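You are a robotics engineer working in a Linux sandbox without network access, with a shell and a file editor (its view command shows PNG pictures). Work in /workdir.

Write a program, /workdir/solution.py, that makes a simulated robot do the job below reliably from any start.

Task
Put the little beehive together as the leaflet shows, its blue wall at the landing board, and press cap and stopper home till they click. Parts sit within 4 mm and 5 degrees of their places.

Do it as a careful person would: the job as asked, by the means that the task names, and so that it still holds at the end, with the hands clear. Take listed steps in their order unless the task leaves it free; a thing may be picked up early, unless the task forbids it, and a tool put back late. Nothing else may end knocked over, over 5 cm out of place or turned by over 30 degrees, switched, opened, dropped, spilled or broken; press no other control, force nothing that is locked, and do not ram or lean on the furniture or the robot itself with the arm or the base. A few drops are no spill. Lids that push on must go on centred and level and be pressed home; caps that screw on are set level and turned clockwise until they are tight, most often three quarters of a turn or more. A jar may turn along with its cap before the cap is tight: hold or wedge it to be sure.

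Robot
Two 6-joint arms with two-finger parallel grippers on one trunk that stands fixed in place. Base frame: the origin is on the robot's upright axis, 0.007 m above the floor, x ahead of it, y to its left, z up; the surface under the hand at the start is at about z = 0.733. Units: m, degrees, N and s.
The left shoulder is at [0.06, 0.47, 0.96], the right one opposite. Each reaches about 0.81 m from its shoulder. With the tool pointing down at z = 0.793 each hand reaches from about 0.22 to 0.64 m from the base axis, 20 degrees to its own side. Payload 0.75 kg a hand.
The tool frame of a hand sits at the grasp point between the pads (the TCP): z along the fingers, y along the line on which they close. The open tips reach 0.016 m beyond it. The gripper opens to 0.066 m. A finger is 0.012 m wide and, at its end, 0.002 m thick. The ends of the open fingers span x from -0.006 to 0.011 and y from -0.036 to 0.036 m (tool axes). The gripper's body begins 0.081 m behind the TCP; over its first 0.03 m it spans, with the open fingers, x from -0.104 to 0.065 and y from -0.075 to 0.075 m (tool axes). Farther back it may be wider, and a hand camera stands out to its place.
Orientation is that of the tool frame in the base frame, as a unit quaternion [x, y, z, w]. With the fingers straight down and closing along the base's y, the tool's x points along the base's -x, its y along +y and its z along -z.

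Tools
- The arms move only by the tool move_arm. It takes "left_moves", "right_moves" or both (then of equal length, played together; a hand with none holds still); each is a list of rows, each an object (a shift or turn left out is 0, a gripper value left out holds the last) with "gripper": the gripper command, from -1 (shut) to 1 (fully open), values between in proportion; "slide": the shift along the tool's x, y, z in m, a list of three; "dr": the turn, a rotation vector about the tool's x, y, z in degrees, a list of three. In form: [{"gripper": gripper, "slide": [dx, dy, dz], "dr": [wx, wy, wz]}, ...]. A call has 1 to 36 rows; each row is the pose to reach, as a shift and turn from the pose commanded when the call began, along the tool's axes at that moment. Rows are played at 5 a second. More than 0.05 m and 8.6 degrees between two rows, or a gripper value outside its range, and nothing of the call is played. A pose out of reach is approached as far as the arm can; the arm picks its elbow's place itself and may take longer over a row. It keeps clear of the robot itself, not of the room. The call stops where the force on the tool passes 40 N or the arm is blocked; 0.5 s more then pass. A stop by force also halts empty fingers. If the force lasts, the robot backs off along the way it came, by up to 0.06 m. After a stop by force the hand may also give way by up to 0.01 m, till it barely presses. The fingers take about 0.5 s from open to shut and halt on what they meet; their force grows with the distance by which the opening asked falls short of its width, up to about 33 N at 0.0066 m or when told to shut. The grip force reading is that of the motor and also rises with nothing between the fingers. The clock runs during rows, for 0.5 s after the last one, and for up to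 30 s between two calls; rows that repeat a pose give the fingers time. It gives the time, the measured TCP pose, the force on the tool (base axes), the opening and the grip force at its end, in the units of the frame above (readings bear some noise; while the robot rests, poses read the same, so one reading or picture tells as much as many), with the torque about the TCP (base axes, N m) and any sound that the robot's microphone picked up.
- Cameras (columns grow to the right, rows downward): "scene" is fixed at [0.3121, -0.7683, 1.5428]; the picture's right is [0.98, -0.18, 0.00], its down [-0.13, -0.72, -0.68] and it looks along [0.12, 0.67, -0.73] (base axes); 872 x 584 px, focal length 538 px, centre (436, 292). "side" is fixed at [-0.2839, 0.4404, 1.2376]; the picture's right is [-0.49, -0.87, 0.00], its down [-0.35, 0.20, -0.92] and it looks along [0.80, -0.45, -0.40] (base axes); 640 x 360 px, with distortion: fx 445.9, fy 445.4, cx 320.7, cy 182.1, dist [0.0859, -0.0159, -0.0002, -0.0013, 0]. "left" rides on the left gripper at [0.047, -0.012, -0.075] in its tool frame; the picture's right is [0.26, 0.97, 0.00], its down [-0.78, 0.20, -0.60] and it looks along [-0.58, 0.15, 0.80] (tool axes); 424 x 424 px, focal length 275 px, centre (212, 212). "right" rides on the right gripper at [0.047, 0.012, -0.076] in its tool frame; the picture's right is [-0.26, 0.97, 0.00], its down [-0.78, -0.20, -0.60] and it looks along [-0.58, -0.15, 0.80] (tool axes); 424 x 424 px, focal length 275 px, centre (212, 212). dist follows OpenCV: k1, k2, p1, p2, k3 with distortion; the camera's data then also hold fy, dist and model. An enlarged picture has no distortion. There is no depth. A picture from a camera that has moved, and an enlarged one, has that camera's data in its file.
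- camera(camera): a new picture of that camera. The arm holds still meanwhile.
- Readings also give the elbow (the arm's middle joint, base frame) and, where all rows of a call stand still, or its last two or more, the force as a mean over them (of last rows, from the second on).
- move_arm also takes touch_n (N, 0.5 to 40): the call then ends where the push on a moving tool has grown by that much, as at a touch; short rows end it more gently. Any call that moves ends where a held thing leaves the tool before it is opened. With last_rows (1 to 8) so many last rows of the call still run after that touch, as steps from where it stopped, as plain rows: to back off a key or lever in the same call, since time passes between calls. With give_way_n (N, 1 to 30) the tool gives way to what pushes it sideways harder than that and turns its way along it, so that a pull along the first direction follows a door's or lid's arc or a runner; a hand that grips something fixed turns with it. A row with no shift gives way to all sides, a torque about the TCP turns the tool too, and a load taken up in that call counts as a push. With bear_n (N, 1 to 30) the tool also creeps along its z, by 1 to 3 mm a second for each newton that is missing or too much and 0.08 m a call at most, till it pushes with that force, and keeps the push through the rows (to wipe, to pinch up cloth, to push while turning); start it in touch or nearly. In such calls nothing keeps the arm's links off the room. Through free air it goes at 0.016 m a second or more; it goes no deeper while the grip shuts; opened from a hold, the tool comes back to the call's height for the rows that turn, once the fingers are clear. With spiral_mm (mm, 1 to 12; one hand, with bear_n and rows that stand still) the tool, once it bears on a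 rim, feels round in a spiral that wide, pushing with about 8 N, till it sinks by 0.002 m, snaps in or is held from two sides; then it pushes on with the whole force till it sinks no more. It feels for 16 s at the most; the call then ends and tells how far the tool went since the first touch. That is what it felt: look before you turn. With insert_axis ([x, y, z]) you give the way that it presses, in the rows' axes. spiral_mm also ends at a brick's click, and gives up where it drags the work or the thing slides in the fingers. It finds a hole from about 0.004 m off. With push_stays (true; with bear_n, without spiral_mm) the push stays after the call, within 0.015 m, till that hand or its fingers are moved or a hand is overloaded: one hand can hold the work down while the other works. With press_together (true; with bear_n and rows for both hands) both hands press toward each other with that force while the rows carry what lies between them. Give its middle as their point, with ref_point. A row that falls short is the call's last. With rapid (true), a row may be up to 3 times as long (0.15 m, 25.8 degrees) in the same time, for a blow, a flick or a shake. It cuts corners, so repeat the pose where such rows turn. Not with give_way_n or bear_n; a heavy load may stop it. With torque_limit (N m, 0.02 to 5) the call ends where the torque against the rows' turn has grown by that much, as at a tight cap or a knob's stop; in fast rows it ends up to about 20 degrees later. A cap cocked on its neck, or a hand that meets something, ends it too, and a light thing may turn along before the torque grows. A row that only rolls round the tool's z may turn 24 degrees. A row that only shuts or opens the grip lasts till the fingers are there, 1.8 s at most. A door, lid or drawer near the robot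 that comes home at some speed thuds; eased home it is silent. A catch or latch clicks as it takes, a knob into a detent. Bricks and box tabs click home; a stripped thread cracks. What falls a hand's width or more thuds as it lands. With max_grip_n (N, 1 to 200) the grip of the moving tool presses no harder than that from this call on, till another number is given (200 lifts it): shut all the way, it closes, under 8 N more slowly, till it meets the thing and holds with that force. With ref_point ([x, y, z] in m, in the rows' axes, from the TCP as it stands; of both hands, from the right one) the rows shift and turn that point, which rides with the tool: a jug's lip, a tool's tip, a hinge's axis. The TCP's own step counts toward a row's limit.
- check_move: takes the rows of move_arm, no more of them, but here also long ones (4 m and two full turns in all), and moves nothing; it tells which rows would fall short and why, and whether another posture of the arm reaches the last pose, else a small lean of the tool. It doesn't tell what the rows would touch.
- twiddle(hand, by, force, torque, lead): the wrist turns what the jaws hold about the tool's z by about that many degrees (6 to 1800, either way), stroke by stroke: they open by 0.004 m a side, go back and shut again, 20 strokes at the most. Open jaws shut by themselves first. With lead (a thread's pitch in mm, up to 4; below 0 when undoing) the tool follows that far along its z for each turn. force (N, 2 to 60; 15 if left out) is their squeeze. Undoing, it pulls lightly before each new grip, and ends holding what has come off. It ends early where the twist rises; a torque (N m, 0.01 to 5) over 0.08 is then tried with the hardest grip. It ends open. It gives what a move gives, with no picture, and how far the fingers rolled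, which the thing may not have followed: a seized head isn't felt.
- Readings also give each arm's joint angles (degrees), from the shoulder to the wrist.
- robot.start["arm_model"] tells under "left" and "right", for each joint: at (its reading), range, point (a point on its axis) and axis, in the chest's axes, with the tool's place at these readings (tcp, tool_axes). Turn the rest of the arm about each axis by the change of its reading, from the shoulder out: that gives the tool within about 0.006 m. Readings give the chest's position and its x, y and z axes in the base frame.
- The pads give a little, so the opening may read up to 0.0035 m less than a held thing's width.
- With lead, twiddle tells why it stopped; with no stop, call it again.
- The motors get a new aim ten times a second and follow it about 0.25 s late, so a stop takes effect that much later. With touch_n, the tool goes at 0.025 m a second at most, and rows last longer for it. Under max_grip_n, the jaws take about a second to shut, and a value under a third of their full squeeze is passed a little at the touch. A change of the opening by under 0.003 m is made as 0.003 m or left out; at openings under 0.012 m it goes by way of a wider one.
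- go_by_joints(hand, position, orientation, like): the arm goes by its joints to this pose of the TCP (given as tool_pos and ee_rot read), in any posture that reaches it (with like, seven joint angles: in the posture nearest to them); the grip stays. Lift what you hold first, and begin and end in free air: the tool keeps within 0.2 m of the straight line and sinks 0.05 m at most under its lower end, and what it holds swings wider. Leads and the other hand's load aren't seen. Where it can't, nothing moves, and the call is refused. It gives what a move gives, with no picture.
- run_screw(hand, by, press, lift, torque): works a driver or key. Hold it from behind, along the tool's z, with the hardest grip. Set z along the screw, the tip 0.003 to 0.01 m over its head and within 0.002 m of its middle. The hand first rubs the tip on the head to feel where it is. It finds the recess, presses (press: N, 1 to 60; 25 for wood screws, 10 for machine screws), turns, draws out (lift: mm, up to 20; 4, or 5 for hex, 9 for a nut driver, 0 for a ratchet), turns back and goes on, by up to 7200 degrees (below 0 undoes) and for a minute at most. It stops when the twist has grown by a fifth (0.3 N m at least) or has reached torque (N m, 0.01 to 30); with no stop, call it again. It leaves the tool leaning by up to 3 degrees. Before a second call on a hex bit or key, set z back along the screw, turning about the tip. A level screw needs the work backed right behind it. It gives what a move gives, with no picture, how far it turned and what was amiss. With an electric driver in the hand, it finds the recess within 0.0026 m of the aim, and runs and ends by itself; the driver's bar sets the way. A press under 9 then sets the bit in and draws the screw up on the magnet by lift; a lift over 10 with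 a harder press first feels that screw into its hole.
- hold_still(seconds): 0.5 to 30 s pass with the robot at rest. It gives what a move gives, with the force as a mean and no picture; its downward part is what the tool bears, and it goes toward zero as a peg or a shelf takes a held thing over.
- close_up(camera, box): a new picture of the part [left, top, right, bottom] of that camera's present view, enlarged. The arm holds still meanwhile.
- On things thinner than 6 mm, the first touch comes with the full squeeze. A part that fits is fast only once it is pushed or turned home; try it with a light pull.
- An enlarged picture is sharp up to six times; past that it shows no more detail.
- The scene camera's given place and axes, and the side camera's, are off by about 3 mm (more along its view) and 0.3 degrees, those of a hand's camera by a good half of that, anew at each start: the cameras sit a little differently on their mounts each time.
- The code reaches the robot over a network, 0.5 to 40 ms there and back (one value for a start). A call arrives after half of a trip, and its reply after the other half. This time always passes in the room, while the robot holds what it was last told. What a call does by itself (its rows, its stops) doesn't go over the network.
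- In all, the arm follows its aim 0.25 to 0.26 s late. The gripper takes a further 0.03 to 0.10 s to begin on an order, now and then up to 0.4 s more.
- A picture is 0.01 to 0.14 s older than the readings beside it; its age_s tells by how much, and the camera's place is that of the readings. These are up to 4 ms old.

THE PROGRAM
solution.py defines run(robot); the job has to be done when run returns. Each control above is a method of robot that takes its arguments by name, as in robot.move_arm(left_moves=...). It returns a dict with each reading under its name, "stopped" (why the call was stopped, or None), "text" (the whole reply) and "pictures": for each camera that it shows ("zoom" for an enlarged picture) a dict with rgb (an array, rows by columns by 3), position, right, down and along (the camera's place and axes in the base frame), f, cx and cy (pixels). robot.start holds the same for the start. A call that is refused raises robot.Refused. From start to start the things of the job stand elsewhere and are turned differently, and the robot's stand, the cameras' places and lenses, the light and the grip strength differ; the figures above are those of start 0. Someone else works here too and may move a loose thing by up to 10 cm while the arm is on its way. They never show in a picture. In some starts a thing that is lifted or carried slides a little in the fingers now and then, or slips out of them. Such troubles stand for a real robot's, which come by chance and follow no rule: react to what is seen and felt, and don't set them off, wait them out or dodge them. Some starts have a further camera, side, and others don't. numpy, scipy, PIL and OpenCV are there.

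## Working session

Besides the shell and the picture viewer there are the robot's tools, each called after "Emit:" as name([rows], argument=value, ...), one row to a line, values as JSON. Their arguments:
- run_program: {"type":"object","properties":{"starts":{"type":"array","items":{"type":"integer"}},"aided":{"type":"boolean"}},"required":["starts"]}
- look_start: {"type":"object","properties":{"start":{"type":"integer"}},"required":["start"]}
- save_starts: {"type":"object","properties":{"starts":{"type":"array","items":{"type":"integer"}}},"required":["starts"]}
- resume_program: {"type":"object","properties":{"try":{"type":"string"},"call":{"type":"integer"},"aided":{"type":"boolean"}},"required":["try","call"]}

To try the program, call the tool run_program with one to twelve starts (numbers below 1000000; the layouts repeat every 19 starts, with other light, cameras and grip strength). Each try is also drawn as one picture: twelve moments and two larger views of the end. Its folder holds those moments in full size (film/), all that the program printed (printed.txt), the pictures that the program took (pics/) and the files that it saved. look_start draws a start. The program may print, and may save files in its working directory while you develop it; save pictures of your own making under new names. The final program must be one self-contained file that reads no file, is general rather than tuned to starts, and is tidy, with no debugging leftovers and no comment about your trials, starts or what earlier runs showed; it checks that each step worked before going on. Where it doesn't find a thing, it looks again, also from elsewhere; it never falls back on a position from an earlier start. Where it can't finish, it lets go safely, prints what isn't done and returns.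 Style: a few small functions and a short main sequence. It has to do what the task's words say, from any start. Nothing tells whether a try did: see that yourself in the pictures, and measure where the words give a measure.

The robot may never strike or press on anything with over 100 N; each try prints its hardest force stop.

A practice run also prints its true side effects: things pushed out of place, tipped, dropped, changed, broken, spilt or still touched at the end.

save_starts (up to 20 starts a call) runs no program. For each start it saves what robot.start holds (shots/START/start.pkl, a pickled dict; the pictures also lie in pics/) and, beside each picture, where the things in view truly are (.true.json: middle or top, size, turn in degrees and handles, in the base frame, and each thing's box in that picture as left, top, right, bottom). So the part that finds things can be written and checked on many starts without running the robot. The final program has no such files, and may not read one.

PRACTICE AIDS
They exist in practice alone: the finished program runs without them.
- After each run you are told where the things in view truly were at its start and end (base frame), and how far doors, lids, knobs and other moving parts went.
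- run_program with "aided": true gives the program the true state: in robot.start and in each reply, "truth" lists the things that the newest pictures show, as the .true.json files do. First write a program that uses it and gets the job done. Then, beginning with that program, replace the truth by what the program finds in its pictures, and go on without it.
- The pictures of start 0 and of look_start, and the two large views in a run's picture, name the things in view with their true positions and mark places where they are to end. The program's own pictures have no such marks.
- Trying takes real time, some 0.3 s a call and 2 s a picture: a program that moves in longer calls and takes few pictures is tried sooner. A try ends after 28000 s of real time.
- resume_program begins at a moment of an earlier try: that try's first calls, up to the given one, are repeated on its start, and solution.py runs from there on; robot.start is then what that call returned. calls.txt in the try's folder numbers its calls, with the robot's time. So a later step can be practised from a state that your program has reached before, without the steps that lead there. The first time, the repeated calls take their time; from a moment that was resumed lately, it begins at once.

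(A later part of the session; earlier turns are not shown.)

```bash
cd /workdir && cat src/h_finding.py
```

```text
# ---------------------------------------------------------------- finding things

LIKELY, CERTAIN = 0.13, 0.24  # how well edges and colours must agree with a thing
QUARTER_TURNS = Rotation.create_group("O").as_matrix()


def lying(shape):
    """The attitudes in which a shape can rest on a table, each with its middle over the origin."""
    hull, found = Solid(shape.corners / MM, "mat"), []
    for *normal, distance in hull.planes:
        T = pose((0, 0, -distance), Rotation.align_vectors([-UP], [normal])[0].as_matrix())
        T = pose(-apply(T, shape.middle) * [1, 1, 0]) @ T
        corners = apply(T, hull.corners)
        foot = cv2.convexHull(np.float32(corners[corners[:, 2] < 0.05 * MM, :2] / MM))
        steadiness = cv2.pointPolygonTest(foot, (0, 0), True) * MM / apply(T, shape.middle)[2]
        found.append((steadiness, T))
    kept = []
    for steadiness, T in sorted(found, key=lambda item: -item[0]):
        if steadiness > 0.03 and all(T[2, :3] @ other[2, :3] < 0.6 for other in kept):
            kept.append(T)
    return kept


def merged(bodies):
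    """One shape for a group of bodies, in the frame of the first."""
    return Shape([Solid(apply(inv(bodies[0].T) @ body.T, solid.corners) / MM, solid.paint)
                  for body in bodies for solid in body.shape.solids])


def unexplained(view, pixels, known):
    """The paints at a grid of pixels, and which of them show a known body or lie beyond the picture."""
    paints = view.paints(pixels)
    _, owner, paint, _ = trace(view, pixels.reshape(-1, 2), known)
    fits = paints.reshape(len(paint), -1)[np.arange(len(paint)), paint] > 0.2
    return paints, (fits & (owner >= 0)).reshape(pixels.shape[:2]) | ~view.shows(pixels)


def guesses(view, shape, attitudes, level, known, count=5):
    """Poses on the table at which the colours in a view suit the shape, with their scores."""
    height = level + np.mean([apply(T, shape.middle)[2] for T in attitudes])
    pitch = min(shape.radius / 4, 12 * MM)
    ground = np.moveaxis(np.mgrid[0.15:1.0:pitch, -0.95:0.95:pitch, height:height + 1:2][..., 0], 0, -1)
    pixels, depth = view.project(ground)
    paints, taken = unexplained(view, pixels, known)
    paints[taken] = 0
    sizes = np.zeros(len(PAINTS))
    for solid, (_, half) in zip(shape.solids, shape.blocks):
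        sizes[PAINTS.index(solid.paint)] += np.sort(half)[1:].prod()
    blur = lambda image, k: cv2.GaussianBlur(image, (0, 0), k * shape.radius / pitch)
    presence = np.exp(np.log(blur(paints, 0.4) + 0.01) @ sizes / sizes.sum()) * np.minimum(blur(paints[..., 0], 1), 0.25)
    found = []
    for _ in range(count):
        cell = np.unravel_index(presence.argmax(), presence.shape)
        if presence[cell] < 0.005:
            break
        presence[np.linalg.norm(ground - ground[cell], axis=2) < shape.radius * 0.9] = 0
        lattice = pixels[cell] + np.mgrid[-24:25, -24:25].T * view.f * shape.radius / depth[cell] / 13
        patch, taken = unexplained(view, lattice, known)
        patch[..., 0] = 0.6 * patch[..., 0] + 0.4 * (1 - patch[..., sizes.argmax()])
        patch[taken] = [0.7] + [0.25] * (len(PAINTS) - 1)
        for attitude, yaw in itertools.product(attitudes, range(0, 360, 15 if shape.radius > 0.03 else 90)):
            T = pose((*ground[cell][:2], level)) @ turn("z", yaw) @ attitude
            _, owner, paint, _ = trace(view, lattice[9:-9, 9:-9].reshape(-1, 2), [Body("guess", shape, T)])
            inside, paint = np.float32(owner == 0).reshape(31, 31), paint.reshape(31, 31)
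            ring = cv2.dilate(inside, np.ones((5, 5))) - inside
            weight = inside / (inside.sum() + 1) * 0.6 + ring / (ring.sum() + 1) * 0.4
            scores = sum(cv2.matchTemplate(patch[..., k], weight * (paint == k), cv2.TM_CCORR) for k in np.unique(paint))
            ray = view.rays(lattice[15:, 15:][np.unravel_index(scores.argmax(), scores.shape)])
            spot = view.T[:3, 3] + ray * (height - view.T[2, 3]) / ray[2]
            found.append((scores.max(), pose(spot - ground[cell]) @ T))
    return found


@functools.cache
def skin(shape):
    """Points spread over the outside of a shape, with their outward directions scaled by area, and their paints."""
    rows = []
    for R in QUARTER_TURNS[np.unique(QUARTER_TURNS[:, :, 2].round(), axis=0, return_index=True)[1]]:
        half = np.abs((shape.high - shape.middle) @ R[:, :2])
        pixels = np.array(list(itertools.product(*(np.linspace(-h, h, 2 * int(9 * h / shape.radius) + 3)[1::2] for h in half))))
        view = View(dict(zip(("right", "down", "along"), R.T), position=shape.middle - 5 * R[:, 2], rgb=np.eye(3)[None], f=5, cx=0.5, cy=0.5))
        depth, owner, paint, _ = trace(view, pixels, [Body("model", shape, np.eye(4))])
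        outward = np.tile(-R[:, 2] * half.prod() / len(pixels), (len(pixels), 1))
        rows.append(np.c_[view.T[:3, 3] + view.rays(pixels) * depth[:, None], outward, paint][owner == 0])
    points, outward, paint = np.split(np.float32(np.vstack(rows)), (3, 6), 1)
    outward /= np.sqrt(0.1 + (paint == paint.T).mean(1, keepdims=True))  # small features count for more
    return points, 4 * outward / np.abs(outward).sum(), np.int32(paint[:, 0])


def centred(shape, middles, rotations):
    """Poses that put a shape's middle at these points."""
    poses = np.tile(np.eye(4), (len(middles), 1, 1))
    poses[:, :3, :3], poses[:, :3, 3] = rotations, middles - rotations @ shape.middle
    return poses


class Tumble:
    """What the colours in some views tell about a part that may have come to rest in any attitude."""

    def __init__(self, bench, views, body):
        self.bench, self.body, self.maps = bench, body, []
        for view in views:
            pixels = np.mgrid[:view.size[0]:3, :view.size[1]:3].T
            paints, flat = np.log(view.paints(pixels) + 0.06).reshape(-1, len(PAINTS)), pixels.reshape(-1, 2)
            depth, owner, paint, _ = trace(view, flat, [bench.table, *bench.bodies])
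            known = paints[np.arange(len(paint)), paint]
            known[(owner <= 0) & (bench.mat_room()[cells(view.T[:3, 3] + view.rays(flat) * depth[:, None])] < 0)] /= 8
            self.maps.append((view, depth, paints - known[:, None]))

    def sightings(self, points):
        """For each view: whether nothing known hides the points, their pixels, and by how much each paint suits a pixel better."""
        for view, depths, gains in self.maps:
            pixels, depth = view.project(points)
            index = np.int32(np.clip(pixels + 1, 0, view.size - 1) / 3) @ [1, (view.size[0] + 2) // 3]
            yield view, view.shows(pixels) & (depth < depths[index] + 4 * MM), index, gains

    def score(self, poses):
        """How much the part explains in each pose, less what it sinks into things or hangs in the air."""
        points, outward, paint = skin(self.body.shape)
        balls, faces = placed(poses, np.pad(points, ((0, 0), (0, 1)))), outward @ np.swapaxes(poses[:, :3, :3], 1, 2)
        racks = [body for body in self.bench.bodies if body.name in STANDS[1:]]
        gap, pocket = room(balls, self.bench.obstacles(*racks)) / MM, room(balls, racks) / MM
        total = -0.06 * np.maximum(-np.minimum(gap + 2, pocket + 14), 0) - 0.02 * np.maximum(np.minimum(gap, pocket) - 4, 0)
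        total -= 2 * np.linalg.norm(balls[:, :, :2].mean(1) - self.body.middle[:2], axis=1)
        for view, seen, index, gains in self.sightings(balls[..., :3]):
            area = np.maximum(faces @ unit(view.T[:3, 3] - balls[:, 0, :3])[..., None], 0)[..., 0]
            total += (area * seen * gains[index, paint]).sum(1) / len(self.maps)
        return total

    def guesses(self, count=5):
        """The best poses that random steps lead to from where the part's colours show."""
        shape, random = self.body.shape, self.bench.random
        places = random.uniform((0.15, -0.9, 0), (0.9, 0.9, 0.17), (300000, 3)) + self.bench.table.T[:3, 3]
        hints = sum(seen * gains[:, np.setdiff1d(skin(shape)[2], 0)].max(1)[index] for _, seen, index, gains in self.sightings(places))
        places = places[np.argsort(3 * np.linalg.norm((places - self.body.middle)[:, :2], axis=1) - hints)[:300]]
        places = np.vstack([places, places * UP + (self.body.middle + random.normal(0, 0.02, places.shape)) * [1, 1, 0]])
        poses = centred(shape, np.repeat(places, 3, 0), Rotation.random(1800, random).as_matrix())
        for reach, kept in zip(np.geomspace(0.7, 0.08, 16), np.geomspace(500, 40, 16)):
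            tries = 3600 // len(poses)
            old = np.repeat(poses, tries, 0)
            steps = random.normal(size=(len(old), 6)) * reach * (np.arange(len(old)) % tries / tries)[:, None]
            new = centred(shape, old[:, :3] @ np.r_[shape.middle, 1] + steps[:, :3] * shape.radius / 2,
                          Rotation.from_rotvec(steps[:, 3:]).as_matrix() @ old[:, :3, :3])
            scores = self.score(new).reshape(-1, tries)
            poses = new[np.arange(len(poses)) * tries + scores.argmax(1)][np.argsort(-scores.max(1))[:int(kept)]]
        found = []
        for T, corners in zip(poses, placed(poses, np.pad(around(shape.corners, 0), ((0, 0), (0, 1))))):
            if all(np.linalg.norm(corners[:, None] - other, axis=2).min(1).max() > 0.25 * shape.radius for _, other in found):
                found.append((T, corners))
        return [T for T, _ in found[:count]]


def lookalikes(shape, same):
    """The quarter and half turns after which a shape is the very same, or else those after which it fills about the same space."""
    size = shape.high - shape.low
    pivot = pose(np.where(size > size.min(), shape.middle, shape.centre))
    turns = [pivot @ pose(rotation=R) @ inv(pivot) for R in QUARTER_TURNS if np.allclose(np.abs(R) @ size, size, 0.3)]
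    change = lambda T: np.linalg.norm(apply(T, shape.corners)[:, None] - shape.corners, axis=2).min(1).max()
    return [T for T in turns if (change(T) < 0.5 * MM) == same]


def agreement(view, bodies, others):
    """How well the colours agree where the bodies should show, and the share of them that shows."""
    corners = view.project(np.vstack([body.corners for body in bodies]))[0]
    lattice = corners.min(0) + np.mgrid[0:1:32j, 0:1:32j].T * np.ptp(corners, axis=0)
    pixels = lattice.reshape(-1, 2)
    depth, owner, paint, _ = trace(view, pixels, bodies)
    shown = (owner >= 0) & (owner < len(bodies)) & view.shows(pixels) & (depth < trace(view, pixels, others)[0] + 2 * MM)
    fits = view.paints(lattice).reshape(len(pixels), -1)[shown, paint[shown]]
    return np.minimum(fits * 3, 1).sum() / (shown.sum() + 3), min(shown.mean() / 0.55, 1)


def attitudes_of(name, fallen):
    """How a thing may stand, lie or lean when it is laid out, or when it may have fallen."""
    shape = SHAPES[name]
    if "slide" in name:
        return [*lying(shape)[:4 if fallen else 2], shift(z=19) @ turn("x", 53) @ pose(-shape.middle)]
    return lying(shape) if fallen and name not in STANDS else [pose(-shape.middle * [1, 1, 0])]


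def free_slots(bench, name):
    """The empty seats in racks, holder and hive that a part of this kind may be in, each with what it belongs to."""
    slots = [(rack, seat) for rack, stock in (*STOCK.items(), *SLOTS.items()) for kind, seat in stock if kind == name]
    slots += [("floor", seat) for place in LEAFLET if place.name == name and place.base for seat in place.seats[:1]]
    return [(base, seat) for rack, seat in slots for base in bench.named(rack)
            if all(apart(other.T, base.T @ seat)[0] > 15 for other in bench.named(name))]


class Search:
    """The search for a group of bodies, with the wide and the enlarged pictures that it has used so far."""

    def __init__(self, bench, group, fallen):
        self.bench, self.group, self.body, self.shape = bench, group, group[0], merged(group)
        self.attitudes, self.last = attitudes_of(self.body.name, fallen), [self.body.T] * fallen
        self.merit, self.views, self.zooms = 0.0, [], []

    def pictures_of(self, trial, owner):
        """The enlarged pictures, from different outlooks, that show the bodies best."""
        middle, view = apply(trial[0].T, self.shape.middle), self.views[-1]
        near = {wide: zoom for spot, wide, zoom in self.zooms if np.linalg.norm(spot - middle) < 0.5 * self.shape.radius}
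        worth = lambda picture: np.prod(agreement(picture, trial, self.bench.bodies))
        if view not in near and worth(view) > 0.08:
            near[view] = self.bench.shoot(owner, around(middle, 0.85 * self.shape.radius / MM))
            self.zooms.append((middle, view, near[view]))
        return sorted(near.values(), key=worth)[-3:]

    def trial(self, T, owner, tilt=0):
        """Fits the bodies from a guessed pose; gives how well they then agree, their pose and how much of them was seen."""
        trial, known = [Body(body.name, body.shape, T @ inv(self.body.T) @ body.T) for body in self.group], self.bench.bodies
        tilt, doubt = tilt or 4 * (T[2, 2] < 0.999 or "slide" in self.body.name), self.bench.level_doubt
        play = Play(trial, spread((7, 7, doubt if tilt or len(self.views) == 1 else 1), (tilt, tilt, 6)), apply(T, self.shape.middle))
        if T is not self.body.T and tilt < 5:
            fit(self.views[-1:], trial, [play], known, (12, 9), 3)
        zooms = self.pictures_of(trial, owner)
        if not zooms:
            return 0.0, T, 0.0
        lenses = [Play([zoom], spread(1.5, 0)) for zoom in zooms]
        support = fit(zooms, trial, [play, *lenses], known, (24, 10, 5)).values()
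        (colour, shown), overall = [np.transpose([agreement(view, trial, known) for view in views]) + 1e-6
                                    for views in (zooms, self.views)]
        for lens in lenses:
            lens.set(np.zeros(3))
        merit = sum(share * n for share, n in support) / (sum(n for _, n in support) + 5) * np.tanh(2 * shown.sum())
        merit *= np.average(colour, weights=shown) ** 2 * min(np.average(overall[0], weights=overall[1]) / 0.6, 1) ** 2
        sunk = trial[0].corners[:, 2].min() - apply(T, self.body.shape.corners)[:, 2].min()
        return merit * np.exp(-(sunk / (3.4 * doubt * MM)) ** 4) * (1.6 if self.base_at(trial[0].T) else 1), trial[0].T, shown.sum()

    def base_at(self, T):
        """The rack, holder or hive in whose slot the part sits at this pose, if any."""
        slots = free_slots(self.bench, self.body.name)
        return next((base for base, seat in slots if np.less(apart(T, base.T @ seat), (8, 14)).all()), None)

    def with_tumbles(self, found, owner):
        """Adds trials in any attitude, and weighs all trials by how much of the views they explain."""
        shape, last = self.body.shape, self.last[0]
        tumble = Tumble(self.bench, self.views[-5:], Body(self.body.name, shape, last))
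        trial = lambda T, tilt: self.trial(min((T @ M for M in lookalikes(shape, True)), key=lambda T: apart(T, last)[1]), owner, tilt)

        def weighed(trials):
            scores = tumble.score(np.array([T for _, T, _ in trials]))
            self.dbg = [(m, s, T) for (m, T, *_), s in zip(trials, scores)]
            weights = np.exp(2 * (scores - scores.max()) / max(scores.max(), 1)) * np.clip(scores.max() / 0.15, 0.01, 1)
            weights *= [1.1 - min(shape.radius, 0.07) * apart(T, last)[1] / 40 for _, T, _ in trials]
            return [(merit * weight, T, seen) for (merit, T, seen), weight in zip(trials, weights)]

        below = [base.T @ seat for base, seat in free_slots(self.bench, self.body.name)]
        below = [T @ shift(z=10) @ turn("yx"[shape.high[:2].argmin()], degrees) for T in below
                 for degrees in (-40, -24, -10, 10, 24, 40) if np.linalg.norm((T - last)[:2, 3]) < 20 * MM]
        found = found + [trial(T, 7) for T in (*tumble.guesses(), *below)]
        best = max(weighed(found), key=first)[1]
        return weighed(found + [trial(best @ M, 5) for M in lookalikes(shape, False)])

    def go_on(self, owner, view):
        """Puts the bodies where they agree best with this view and the earlier ones; tells whether that is certain."""
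        bench, body = self.bench, self.body
        self.views.append(view)
        ranked = guesses(view, self.shape, self.attitudes, bench.table.T[2, 3], bench.bodies)
        ranked = sorted((guess for guess in ranked if bench.on_table(apply(guess[1], self.shape.middle))), key=first)[::-1]
        starts = []
        for score, T in ranked:
            new = not any(np.less(apart(T, other), (25, 20)).all() for other in starts)
            if new and len(starts) < 7 and score > max(0.42, ranked[0][0] - 0.15):
                starts.append(T)
        starts = [body.T] * int(self.merit > 0) + self.last + starts
        found = [(0.0, body.T, 0.0), *(self.trial(T, owner) for T in starts)]
        found += [self.trial(base.T @ seat, owner, 4 * len(self.last)) for base, seat in free_slots(bench, body.name)]
        if starts and body.name == "floor":
            found.append(self.trial(max(found, key=first)[1] @ turn("z", 180), owner))
        if self.last and body.name not in STANDS and len(self.views) > 1:
            found = self.with_tumbles(found, owner)
        self.merit, T, seen = max(found, key=first)
        body.base = self.base_at(T)
        move(self.group, T)
        return self.merit > CERTAIN and seen > 1.1


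def level_table(bench):
    """Puts all that is known on one level table, and sets the fixed camera's lean by it."""
    grounds = [body for body in bench.bodies if not body.base]
    level = np.median([body.corners[:, 2].min() for body in grounds for _ in range(1 + int(body.shape.radius / 0.02))])
    for ground in grounds:
        ray = ground.middle - bench.lens.T[:3, 3]
        move(bench.group(ground), pose(ray * (level - ground.corners[:, 2].min()) / ray[2]) @ ground.T)
    views = [bench.shoot(bench, apply(ground.T, merged(bench.group(ground)).corners)) for ground in grounds]
    plays = [Play(bench.group(ground), spread((3, 3, 0), (0, 0, 0.5))) for ground in grounds]
    plays += [Play(bench.bodies, spread((0, 0, 3), 0)), Play([bench.lens, *views], spread(0, (0.25, 0.25, 0)))]
    fit(views, bench.bodies, plays, limits=(8, 8, 5))
    bench.table.T, bench.level_doubt = pose(grounds[0].corners.min(0) * UP), 3


def outlooks(bench):
    """The hands' cameras in turn, from several places high over the table."""
    for arm in [arm for arm in bench.arms[::-1] if not arm.held]:
        inward = -np.sign(arm.shoulder[1])
        for waist, pitch, elbow, bend, roll in ((30, -5, 90, 95, 0), (50, 15, 65, 115, 35), (10, 22, 55, 105, -80)):
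            travel(bench, arm, forward(arm.shoulder, np.array([inward * waist, pitch, elbow, 0, bend, inward * roll]) * DEG)[0], 66)
            yield arm
        park(bench, arm)


def look_for(bench, owner, searches):
    """Looks with one camera for the things that are lost or in doubt."""
    view = bench.glance(owner)
    bench.chart(view)
    for search in list(searches):
        bench.bodies = [body for body in bench.bodies if body not in search.group]
        if search.go_on(owner, view):
            searches.remove(search)
        if search.merit > LIKELY:
            bench.bodies += search.group


def outlooks_on(bench, points):
    """The hands' cameras in turn, each time from a place where it looks down on the next of these points."""
    for point in points:
        choices = []
        for arm in [arm for arm in bench.arms if not arm.held]:
            q = bench.random.uniform((-90, -15, 35, -60, 20, -150), (90, 65, 140, 60, 120, 150), (20000, 6)) * DEG
            lenses = forward(arm.shoulder, q)[0] @ arm.mount
            ray, seen = point - lenses[:, :3, 3], unit((inv(lenses) @ np.r_[point, 1])[:, :3])
            cost = 2 * np.linalg.norm(seen - unit(np.array([0, -0.35, 1])), axis=1) + 3 * np.linalg.norm(ray + 0.28 * UP, axis=1)
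            few = np.argsort(cost)[:40]
            few = few[bench.overhang(arm.balls(q[few])) < 20 * MM]
            choices += [(cost[k], arm, q[k]) for k in few[clearance(bench, arm, q[few]) > 45 * MM][:1]]
        for _, arm, q in sorted(choices, key=first)[:1]:
            travel(bench, arm, forward(arm.shoulder, q)[0], 66)
            yield arm
            park(bench, arm)


def find_lost(bench):
    """Searches for the things that are lost, first about where they were last, from as many places as it takes."""
    searches = [Search(bench, group, fallen=True) for group in bench.lost]
    spots = [group[0].middle * [1, 1, 0] + bench.table.T[:3, 3] + bench.random.normal(size=3) * [stray, stray, 0]
             for stray in (0, 0.1, 0.15) for group in bench.lost]
    owners = itertools.chain([bench], outlooks_on(bench, spots), outlooks(bench))
    while searches and (owner := next(owners, None)):
        look_for(bench, owner, searches)
    bench.lost = [group for group in bench.lost if group[0] not in bench.bodies]


def take_stock(bench):
    """Checks that things are where they are thought to be, large ones first, and searches for those that are not."""
    for arm in bench.arms:
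        park(bench, arm)
    things = sorted(bench.resting(*(place.part for place in LEAFLET)), key=lambda body: -body.shape.radius)
    support = bench.look(things[0], around([body.middle for body in things], 50)) if things else {}
    for body in things:
        if body in bench.bodies and support[body][0] < 0.2 and astray(bench.look(body, scale=4)[body]):
            bench.lose(body)
            if body.shape.radius > 0.1:
                look_for(bench, bench, [Search(bench, bench.lost[-1], fallen=True)])
    find_lost(bench)


def survey(bench):
    """Finds everything on the table."""
    bench.bodies, bench.lost = [], []
    for name in ("floor", "roof", "crown board", "wall rack", "frame rack", "holder", "feeder",
                 "yellow slide", "green slide", "cage", "stopper", "cap"):
        ground = Body(name, SHAPES[name], shift(x=450))
        bench.lost.append([ground, *(Body(kind, SHAPES[kind], ground.T @ seat, ground) for kind, seat in STOCK.get(name, ()))])
    searches = [Search(bench, group, fallen=False) for group in bench.lost]
    for arm in bench.arms:
        park(bench, arm)
    look_for(bench, bench, searches)
    if bench.bodies:
        level_table(bench)
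    for arm in outlooks(bench):
        look_for(bench, arm, searches)
    bench.lost = [group for group in bench.lost if group[0] not in bench.bodies]
    for body in bench.bodies:
        bench.mat |= footprint(body.shape, [body.T])
```

```bash
cd /workdir && cat src/e_arm.py src/i_grasps.py
```

```text
# ---------------------------------------------------------------- one arm

class Friction:
    """A joint rests anywhere in a band about its command; this keeps track of the bands' middles and half widths."""

    HALF = np.array([0.1, 0.8, 0.3, 0.2, 0.2, 0.2]) * DEG
    DRIFT = np.array([[0.08, 0.3, 0.25, 0.15, 0.2, 0.1], [0.01, 0.12, 0.04, 0.02, 0.02, 0.02]]).T * DEG

    def __init__(self):
        self.bands = np.c_[np.zeros(6), self.HALF]
        self.covariance = np.eye(2) * np.c_[np.full(6, DEG), self.HALF / 2][:, None] ** 2

    def lag(self, sense):
        """How far the joints trail their commands, when they turn forward (1), back (-1) or are to rest (0)."""
        return self.bands[:, 0] - sense * self.bands[:, 1]

    def learn(self, sense, lag, went):
        self.covariance += np.eye(2) * self.DRIFT[:, None] ** 2 * (0.02 + np.abs(went[:5]).max() / (30 * DEG))
        stuck = sense * went < 0.06 * DEG
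        miss = lag - self.lag(sense) - stuck * sense * self.HALF / 8
        for j in np.nonzero(sense)[0]:
            row = np.array([1, -sense[j]])
            gain = self.covariance[j] @ row / (row @ self.covariance[j] @ row + (0.08 * DEG) ** 2)
            self.bands[j] += gain * miss[j]
            self.covariance[j] -= np.outer(gain, row @ self.covariance[j]) * (not stuck[j])
        self.bands[:, 1] = np.clip(self.bands[:, 1], 0, 2.5 * self.HALF)


class Arm:
    """Moves one hand to true poses, allowing for joint friction and for the errors of the readings."""

    LOCAL = np.r_[[0.6 * MM] * 3, [0.2 * DEG] * 3] ** 2
    PRIOR = np.r_[np.array([0.5, 0.8, 0.8, 1.5, 1.5, 1.2, 0.4, 0.4, 0.4, 0.4, 0.7, 0.3, 0.3, 0.3, 0.15, 0.15]) * DEG,
                  [8 * MM] * 3, [0.6 * MM] * 3] ** 2

    def __init__(self, robot, side):
        start = robot.start
        self.robot, self.side = robot, side
        self.origin = start["chest position"] + np.array(start["arm_model"][side]["point"][1]) @ start["chest axes"]
        self.errors, self.covariance = np.zeros(28), np.diag(np.r_[self.LOCAL, self.PRIOR])
        self.friction, self.short = Friction(), np.zeros(6)  # by how much the joints last fell short while in touch
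        self.held, self.hold = None, None  # the part in the hand, and the tool's pose in that part's frame
        self.clicked = self.thudded = self.shut = False
        self.note(start)
        self.aim = self.read
        view = View(start["pictures"][side])
        fit([view], [Body("fingers", OPEN_FINGERS, self.read)], [Play([view], spread(2, 0.2))], limits=(18, 9, 4), spacing=3)
        self.view, self.mount = view, inv(self.read) @ view.T

    @property
    def shoulder(self):
        return self.origin + self.errors[22:25]

    @property
    def lens(self):
        self.view.T = self.T @ self.mount
        return self.view

    def note(self, reply):
        self.read = pose(reply[self.side + "_tool_pos"], Rotation.from_quat(reply[self.side + "_ee_rot"]).as_matrix())
        self.q = backward(self.origin, self.read)
        self.gap = reply[self.side + "_finger_gap"] / MM
        self.force = np.array(reply[self.side + "_wrist_force"])
        self.T, self.moved = nudged(self.read, self.effects(self.q) @ self.errors), True
        if self.held:
            self.held.T = self.T @ inv(self.hold)

    def effects(self, q):
        """How each kind of error moves the tool: a local one, joint zeros and gains, base and tool."""
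        T, J = forward(self.shoulder, q)[0], jacobian(self.shoulder, q)
        lean = np.vstack([np.cross(np.eye(3), T[:3, 3] - self.shoulder).T, np.eye(3)])
        tool = np.kron(np.eye(2), T[:3, :3])
        return np.hstack([np.eye(6), J, J * (q - [0, 0.5, 1.2, 0, 1.2, 0]), lean[:, :2], tool[:, 3:5],
                          np.eye(6)[:, :3], tool[:, :3]])

    def play(self, riders):
        """The play of the hand's pose, for the views and bodies that ride on it."""
        self.covariance[:6, :6] += np.diag(self.LOCAL) / 2
        A = self.effects(self.q)
        return Play(riders, np.linalg.cholesky(A @ self.covariance @ A.T), self.T[:3, 3])

    def learn(self, play):
        """Takes in where the pictures have put that play."""
        A, before = self.effects(self.q), play.basis @ play.basis.T
        gain = self.covariance @ A.T @ inv(before)
        self.errors += gain @ (offset(self.read, nudged(self.T, play.basis @ play.amount)) - A @ self.errors)
        self.covariance -= gain @ (before - play.doubt) @ gain.T
        self.T, self.moved = nudged(self.read, A @ self.errors), False

    def joints_for(self, T):
        """The joint readings at which the hand truly has this pose."""
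        q = backward(self.shoulder, T)
        for _ in range(2):
            q = backward(self.origin, nudged(T, -self.effects(q) @ self.errors))
        return q

    def send(self, aims, gap=None):
        """Plays commanded poses and sets the finger gap near their end."""
        for done in range(0, len(aims), 36):
            chunk = np.array(aims[done:done + 36])
            rows = [{"slide": D[:3, 3].tolist(), "dr": (rotvec(D[:3, :3]) / DEG).tolist()} for D in inv(self.aim) @ chunk]
            if gap is not None and done + 36 >= len(aims):
                rows[-3:][0]["gripper"] = float(np.clip(gap / 33 - 1, -1, 1))
                self.shut = gap == 0
            reply = self.robot.move_arm(**{self.side + "_moves": rows})
            self.note(reply)
            self.aim = self.read if reply["stopped"] else chunk[-1]
            self.clicked |= "snap" in reply["text"] or "click" in reply["text"]
            self.thudded |= "thud" in reply["text"]
            if reply["stopped"]:
                raise Trouble(reply["stopped"])

    def follow(self, postures, gap=None, free=True):
        """Goes through joint postures, each joint led by the lag that its friction causes."""
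        before, mark, sense, aims, ordered = self.q, self.q, np.zeros(6), [self.aim], backward(self.origin, self.aim)
        for q in postures:
            moves = np.abs(q - mark) > 0.01 * DEG
            sense, mark = np.where(moves, np.sign(q - mark), sense), np.where(moves, q, mark)
            last, ordered = ordered, np.clip(q - self.friction.lag(sense), LIMITS[0] + DEG, LIMITS[1])
            rows = int(abs(np.log(ordered[2] / last[2])) / 0.08) + 1  # a stretched elbow that bends fast reads as a blow
            for T in forward(self.origin, np.linspace(last, ordered, rows + 1)[1:])[0]:
                aims += line(aims[-1], T, 48, 8.3)
        if apart(*aims[-2:])[0] < 2:  # the motors pass over so small a step unless the hand rolls as well
            aims.insert(-1, aims[-1] @ turn("z", -0.55 * (sense[5] or 1)))
        self.send(aims[1:], gap)
        keep = np.exp(-np.abs(self.q - before).max() / (40 * DEG))
        self.errors[:6] *= keep
        self.covariance[:6] *= keep
        self.covariance[:, :6] *= keep
        self.covariance[:6, :6] += np.diag(self.LOCAL) * (1 - keep ** 2)
        if free:
            self.friction.learn(sense, self.q - ordered, self.q - before)
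        self.short = np.clip(postures[-1] - self.q, -DEG, DEG) * (not free)

    def glide(self, T, step=15, gap=None, free=True):
        """Moves in a straight line, by so many millimetres a row."""
        self.follow([self.joints_for(P) for P in line(self.T, T, step, 5)], gap, free)

    def lever(self, q):
        """How the finger tips move with each joint."""
        J = jacobian(self.shoulder, q)
        return J[:3] + np.cross(J[3:].T, forward(self.shoulder, q)[0][:3, :3] @ PINCH * MM).T

    def haul(self, tools, force, lead=0):
        """Goes through tool poses with the joints led so far that the finger tips push with a force, and eases off.

        Gives by how much the joints still fell short.
        """
        postures = [self.joints_for(T) for a, b in zip([self.T, *tools], tools) for T in line(a, b, 6, 3)]
        postures += postures[-1:] * max(5 - len(postures), 1)
        self.follow([q + min((k + 1) / 4, 1) * (lead + force @ self.lever(q) / STIFFNESS) for k, q in enumerate(postures)], free=False)
        log('   hauled', force, 'read', self.force, 'gap', self.gap, 'short', offset(self.T, tools[-1]) * SC)
        short = postures[-1] - self.q
        self.ease()
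        return short

    def ease(self):
        """Stops pressing on what the hand touches."""
        self.follow([self.q], free=False)

    def settle(self, T, points, slack, tries=12, free=True):
        """Creeps up on a pose till these points of the tool frame lie within the slack (mm, base axes)."""
        slack, goal = np.broadcast_to(slack, 3) * MM, apply(T, points)
        for attempt in range(tries + 1):
            now = apply(self.T, points)
            miss = (goal - now) / slack
            if np.linalg.norm(miss, axis=1).max() < 1 + 0.08 * attempt or attempt == tries:
                break
            J = jacobian(self.shoulder, self.q)
            rows = np.vstack([(J[:3] + np.cross(J[3:].T, p - self.T[:3, 3]).T) / slack[:, None] for p in now])
            rows = np.vstack([rows / np.sqrt(len(now)), J[3:] / (0.6 * DEG)])
            want = np.r_[miss.ravel() / np.sqrt(len(now)), offset(self.T, T)[3:] / (0.6 * DEG)]
            self.follow([self.q + self.short + self.fewest_joints(rows, want)], free=free)
        return np.linalg.norm(miss, axis=1).max()

    def fewest_joints(self, rows, want):
        """The joint step that best meets rows @ step = want, given that each joint that moves scatters."""
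        best, scatter = (np.inf, None), (rows ** 2).sum(0) * (0.05 * DEG) ** 2
        for used in map(np.array, list(itertools.product((False, True), repeat=6))[1:]):
            A, step = rows[:, used], np.zeros(6)
            step[used] = np.linalg.solve(A.T @ A + np.eye(used.sum()) / (6 * DEG) ** 2, A.T @ want)
            cost = ((rows @ step - want) ** 2).sum() + scatter[used].sum()
            best = min(best, (cost, step), key=first)
        return best[1]

    def grip(self, gap):
        self.send([self.aim] * 2, gap)

    def bodies(self):
        """The arm as solids that hide things from the cameras."""
        _, elbow, wrist = forward(self.shoulder, self.q)
        waist = about("z", self.q[0])
        return [*(Body("finger", FINGERS[s], self.T @ shift(y=s * self.gap / 2)) for s in (-1, 1)),
                Body("palm", PALM, self.T),
                Body("forearm", LINK, pose(elbow, waist @ about("y", self.q[1] + self.q[2]))),
                Body("upper arm", LINK, pose(self.shoulder, waist @ about("y", self.q[1] + CRANK)))]

    def balls(self, postures=None, gap=None):
        """Balls that cover the arm and its load."""
        hand = hand_balls(self.gap if gap is None else gap)
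        if self.held:
            hand = np.vstack([hand, placed(inv(self.hold), self.held.shape.balls)])
        return arm_balls(self.shoulder, backward(self.shoulder, self.T[None]) if postures is None else postures, hand)
# ---------------------------------------------------------------- choosing grasps

LIFT, HOVER = 24, 12
HAND_OVER_COST = 3.0
CLOSING = {"x": [turn("z", 90)], "y": [np.eye(4)], "z": [turn("x", 90)], "round": [turn("z", a) for a in range(0, 180, 30)]}


class Grasps:
    """All the ways to pinch a shape: tool poses in its frame, with the widths between the fingers."""

    def __init__(self, name):
        options = [(shift(*point) @ axes, turn("y", tilt) @ turn("z", flip) @ shift(*-PINCH), width, price)
                   for pinches, price in ((PINCHES, 0), (SHALLOW_PINCHES, 4))
                   for axis, width, points in pinches.get(name, ()) for point in points for axes in CLOSING[axis]
                   for tilt in range(0, 360, 15) for flip in (0, 180)]
        at, tool, width, price = map(np.array, zip(*options))
        self.model = Body(name, SHAPES[name], np.eye(4))
        free = self.fits(at @ tool, width)
        self.at, self.tool, self.width, self.price = at[free], tool[free], width[free], price[free]
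        self.T = self.at @ self.tool

    def fits(self, tools, widths):
        return room(placed(tools, hand_balls(widths + 4)), [self.model]) > 0.4 * MM

    def askew(self, degrees):
        """The same grasps with the fingers leaning against the faces that they pinch."""
        tools = self.tool.copy()
        tools[:, 1, 3] -= 6 * MM * tools[:, 2, 2] * np.sin(degrees * DEG)
        return self.at @ turn("x", degrees) @ tools

    @functools.cache
    def spans(self, degrees):
        """The widths that leaning fingers have to get round; infinite where they would reach too deep."""
        spans = np.full(len(self.T), np.inf)
        for extra in range(15, -1, -3):
            spans = np.where(self.fits(self.askew(degrees), self.width + extra), self.width + extra, spans)
        return np.where((self.width > 0) | (degrees == 0), spans, np.inf)

    def beside(self, hold, width):
        """The cost of each grasp as a second one, while another hand has this hold."""
        coarse = np.r_[0, 1, 5, 8, 11, 13:22, 22, 23, 27, 30, 33, 35:len(hand_balls(0))]
        if not hasattr(self, "balls"):
            self.balls = placed(self.T, hand_balls(self.width + 12)[:, coarse]).astype(np.float32)
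        gap = room_between(placed(hold, hand_balls(width + 12)[coarse]).astype(np.float32), self.balls) / MM
        facing = np.maximum(-self.T[:, :3, 2] @ hold[:3, 2], 0)
        return np.where(gap > 6, (np.maximum(18 - gap, 0) / 9) ** 2 + 2 * facing ** 2 + self.price, np.inf)

    def slippage_cost(self, hold):
        """The cost of a hold for having crept away from the places that are good to pinch."""
        away = np.linalg.norm(self.at[:, :3, 3] - apply(hold, PINCH * MM), axis=1).min() / MM
        return min(0.5 * max(away - 3, 0) ** 2, 12)

    def pairs(self):
        return np.array([self.beside(T, width) for T, width in zip(self.T, self.width)])


grasps_of = functools.cache(Grasps)


def twist_cost(part, holds, tools):
    """How hard its weight twists a part between the fingers."""
    lever = (inv(holds) @ np.r_[part.shape.centre, 1])[..., :3] - PINCH * MM
    torque = np.cross(lever, tools[..., 2, :3]) * HEFT.get(part.name, 0.15)
    return ((torque / [0.12, 0.05, 0.12]) ** 2).sum(-1)


def miss_cost(part):
    """The cost of each grasp for being like one that has failed on this part."""
    holds = grasps_of(part.name).T
    return sum(5 * np.exp(-(((holds - miss) * [1.5, 1.5, 1.5, 40]) ** 2).sum((1, 2))) for miss in part.misses)


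def nearness_cost(balls, bodies):
    """The cost of each set of balls for coming near the bodies."""
    spare = room(balls * [1, 1, 1, 1.1], bodies, 8 * MM) / MM
    return np.where(spare > -1.5, ((8 - spare) / 4.5) ** 2, np.inf)


def tightness(bench, arm, part, tools, gaps, lifted=False):
    """The cost of stacks of tool poses (way point, grasp): for strain, and for coming near other things."""
    q = backward(arm.shoulder, tools)
    cost = strain(q).max(0) + np.where(np.ptp(q, axis=0).max(1) < 80 * DEG, 0, np.inf)
    k = np.nonzero(np.isfinite(cost))[0]
    if len(k):
        cost[k] += burden(arm.shoulder, q[:, k], lifted * HEFT.get(part.name, 0)).max(0)
        hands = hand_balls(gaps[k])
        balls = np.array([arm_balls(arm.shoulder, postures[k], hands) for postures in q])
        cost[k] += (nearness_cost(balls, bench.obstacles(part)) + np.interp(bench.overhang(balls), (0.02, 0.1), (0, 2))).max(0)
    return cost


def leans(part):
    """By how much the fingers may lean against the faces that they pinch, each with its cost."""
    if racked(part):  # a wall that is cocked in its pocket would lift the rack along
        return [(degrees, (degrees / 10) ** 2) for degrees in sorted(range(-21, 22, 3), key=abs) if abs(lean_of(part) + degrees) < 10.5]
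    most = 35 if part.name in ("wall rack", "roof") else 10 if part.T[2, 2] > 0.99 else 25
    return [(degrees, (degrees / 8) ** 2) for degrees in sorted(range(-most, most + 1, 5), key=abs)]


def pick_costs(bench, arm, part, lift=LIFT, options=None):
    """For each grasp the cost of taking the part with it, and by how much the fingers have to lean."""
    grasps = grasps_of(part.name)
    cost, lean = np.full(len(grasps.T), np.inf), np.zeros(len(grasps.T))
    for degrees, price in options or leans(part):
        k = np.nonzero((cost > price + 2) & (grasps.spans(degrees) < 60))[0]
        tools = part.T @ grasps.askew(degrees)[k]
        way = np.array([tools, tools @ shift(z=-20), tools @ shift(z=-50), shift(z=lift) @ tools])
        new = tightness(bench, arm, part, way, grasps.spans(degrees)[k] + 8, lift > 0) + price
        new += twist_cost(part, grasps.T[k], tools) * (lift > 0) + 0.5 * (1 + tools[:, 2, 2])
        lean[k], cost[k] = np.where(new < cost[k], degrees, lean[k]), np.minimum(new, cost[k])
    return cost + grasps.price + miss_cost(part), lean


def least_pick_cost(bench, part):
    return min(pick_costs(bench, arm, part)[0].min() for arm in bench.arms)


def slant_cost(part, holds, seat):
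    """How ill these holds suit pushing the part straight down into its seat."""
    tools = seat @ holds
    aside = (tools @ np.r_[PINCH * MM, 1])[:, :2] - apply(seat, part.shape.middle)[:2]
    blind = ("slide" in part.name) & ((holds @ np.r_[LENS * MM, 1])[:, 1] > -20 * MM)  # the wall would hide the rails
    return 6 * (1 + tools[:, 2, 2]) + (aside ** 2).sum(1) / (25 * MM) ** 2 + twist_cost(part, holds, tools) + 7 * blind


def place_costs(bench, arm, part, place, holds, widths):
    """For each hold the cost of setting the part in its place, and the best of the place's equal seats."""
    costs = []
    for seat in place.poses():
        tools = shift(z=place.drop) @ seat @ holds
        cost = slant_cost(part, holds, seat) * (1 if place.base else 0.2)
        k = np.nonzero(cost < 12)[0]
        rise = place.entry - place.drop
        way = np.array([tools, tools @ shift(z=-30), shift(z=rise / 2) @ tools, shift(z=rise + HOVER) @ tools,
                        shift(z=place.entry + HOVER) @ seat @ place.stand_off @ holds])
        cost[cost >= 12] = np.inf
        cost[k] += tightness(bench, arm, part, way[:, k], widths[k] + 5, True)
        costs.append(cost)
    return np.min(costs, 0), np.argmin(costs, 0)


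def onward_costs(bench, part, place, hand_overs):
    """For each arm and grasp the cost of getting the part to its place with at most so many hand-overs."""
    grasps = grasps_of(part.name)
    direct = {arm: place_costs(bench, arm, part, place, grasps.T, grasps.width)[0] for arm in bench.arms}
    costs = direct
    for _ in range(hand_overs):
        costs = {arm: np.minimum(direct[arm], HAND_OVER_COST + (grasps.pairs + costs[bench.other(arm)]).min(1))
                 for arm in bench.arms}
    return costs


@functools.cache
def meeting_poses():
    """Poses of a tool between the shoulders, high over the table."""
    return np.array([pose(position) @ turn("z", yaw) @ turn("y", 180 - tilt) @ turn("z", roll - yaw)
                     for position in grid((0.33, 0.42, 0.5), (-0.1, 0, 0.1), (0.98, 1.08)) for tilt in (0, 22, 45, 68, 90)
                     for yaw in range(0, 360, 30 if tilt else 360) for roll in range(0, 360, 30)])


def plan_meeting(bench, giver, onward):
    """The taker's best grasp for a hand-over, with the pose at which the giver holds the part out."""
    part, taker = giver.held, bench.other(giver)
    grasps, best = grasps_of(part.name), (np.inf, None, None)
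    giving = strain(backward(giver.shoulder, meeting_poses())) + twist_cost(part, giver.hold, meeting_poses())
    middles = meeting_poses() @ inv(giver.hold) @ np.r_[part.shape.middle, 1]
    giving += np.interp(bench.mat_room()[cells(middles)], (0, 80), (2.5, 0)) + 3 * np.maximum(middles[:, 2] - 0.9, 0)
    tools, giving = meeting_poses()[giving < 6], giving[giving < 6]
    costs = grasps.beside(giver.hold, giver.gap) + onward + miss_cost(part)
    for k in np.argsort(costs)[:40]:
        if costs[k] + 0.5 >= best[0]:
            break
        takes = tools @ inv(giver.hold) @ grasps.T[k]
        q = backward(taker.shoulder, np.array([takes, takes @ shift(z=-55)]))
        total = costs[k] + giving + strain(q).max(0) + twist_cost(part, grasps.T[k], takes)
        total += 0.3 * strain(backward(giver.shoulder, tools @ shift(z=-45))) + 99 * (np.ptp(q, axis=0).max(1) > 1)
        few = np.argsort(total)[:12]
        a = giver.balls(backward(giver.shoulder, tools[few]))
        b = taker.balls(q[0, few], grasps.width[k])
        free = (room(np.hstack([a, b]), bench.obstacles()) > 0.03) & (room_between(a[:, -12:], b[:, -12:]) > 0.03)
        for j in few[free][:1]:
            best = min(best, (total[j], k, tools[j]), key=first)
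    if best[0] > 90:
        raise Trouble(f"the {part.name} cannot be passed to the other hand")
    return best[1:]


class Place:
    """Where a part goes: one of several equal seats, on the hive's floor or on the table.

    Heights over the seat (mm): at entry the part reaches the hive, at mouth the fit gets close, at drop it is let go.
    """

    def __init__(self, name, seats, entry, mouth=0, drop=0, clicks=False):
        self.name, self.seats, self.entry, self.mouth, self.drop, self.clicks = name, seats, entry, mouth, drop, clicks
        slide = "slide" in name  # a slide comes down well clear of its wall, and then with its foot along it
        self.stand_off, self.lean = shift(y=-14 * slide), shift(y=0.6 * slide) @ turn("x", 1.5 * slide)
        self.base, self.part = None, None  # the floor that it is on, and the part that has been set in it
        corners = SHAPES[name].corners
        self.feet = corners[np.abs(corners[:, 2] / MM - (76.4 if name in ("feeder", "frame") else 0)) < 1]

    def poses(self):
        return [seat if self.base is None else self.base.T @ seat for seat in self.seats]

    def holds(self, part):
        """Whether the part sits in one of the seats; a round one may be turned any way, and the slab is loose in its feeder."""
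        axes, slack = slice(2 if len(self.seats) > 2 else 0, 3), (9 if self.name == "slab" else 3.8) * MM
        return any(np.linalg.norm(apply(seat, part.shape.middle) - part.middle) < slack
                   and (apply(part.T, self.feet) - apply(seat, self.feet))[:, 2].max() < 1.1 * slack
                   and np.linalg.norm((seat - part.T)[:3, axes], axis=0).max() < 4.8 * DEG for seat in self.poses())


def ways(count, seat):
    return [seat @ turn("z", 360 * k / count) for k in range(count)]


FRONT, BACK = shift(0, -63, 30), shift(0, 63, 30) @ turn("z", 180)
LEAFLET = [
    Place("white wall", [BACK], 105, 105), Place("blue wall", [FRONT], 105, 105),
    *(Place("end wall", ways(2, shift(x, 0, 30) @ turn("z", 90)), 105, 105) for x in (-101, 101)),
    Place("yellow slide", [FRONT @ shift(y=-5.5)], 48, 48, drop=28),
    Place("green slide", [BACK @ shift(y=-5.5)], 55, 55, drop=35),
    Place("feeder", ways(2, shift(70, 0, 40.4)), 95, 18.6),
    Place("slab", ways(2, shift(70, 0, 43.4)), 82, 82, drop=18),
    *(Place("frame", ways(2, shift(x, 0, 40.4)), 95, 18.6) for x in (-70, 35, -35, 0)),
    Place("crown board", [shift(0, 0, 125.4)], 10, 10),
    Place("cage", ways(12, shift(-17.5, 0, 78.6)), 52, 52),
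    Place("stopper", ways(12, shift(70, 0, 125.4)), 4.7, 4.7, clicks=True),
    Place("cap", ways(12, shift(-17.5, 0, 141)), 8, 8, clicks=True),
    Place("roof", ways(2, shift(0, 0, 122.5)), 32.5, 12.5),
]
```

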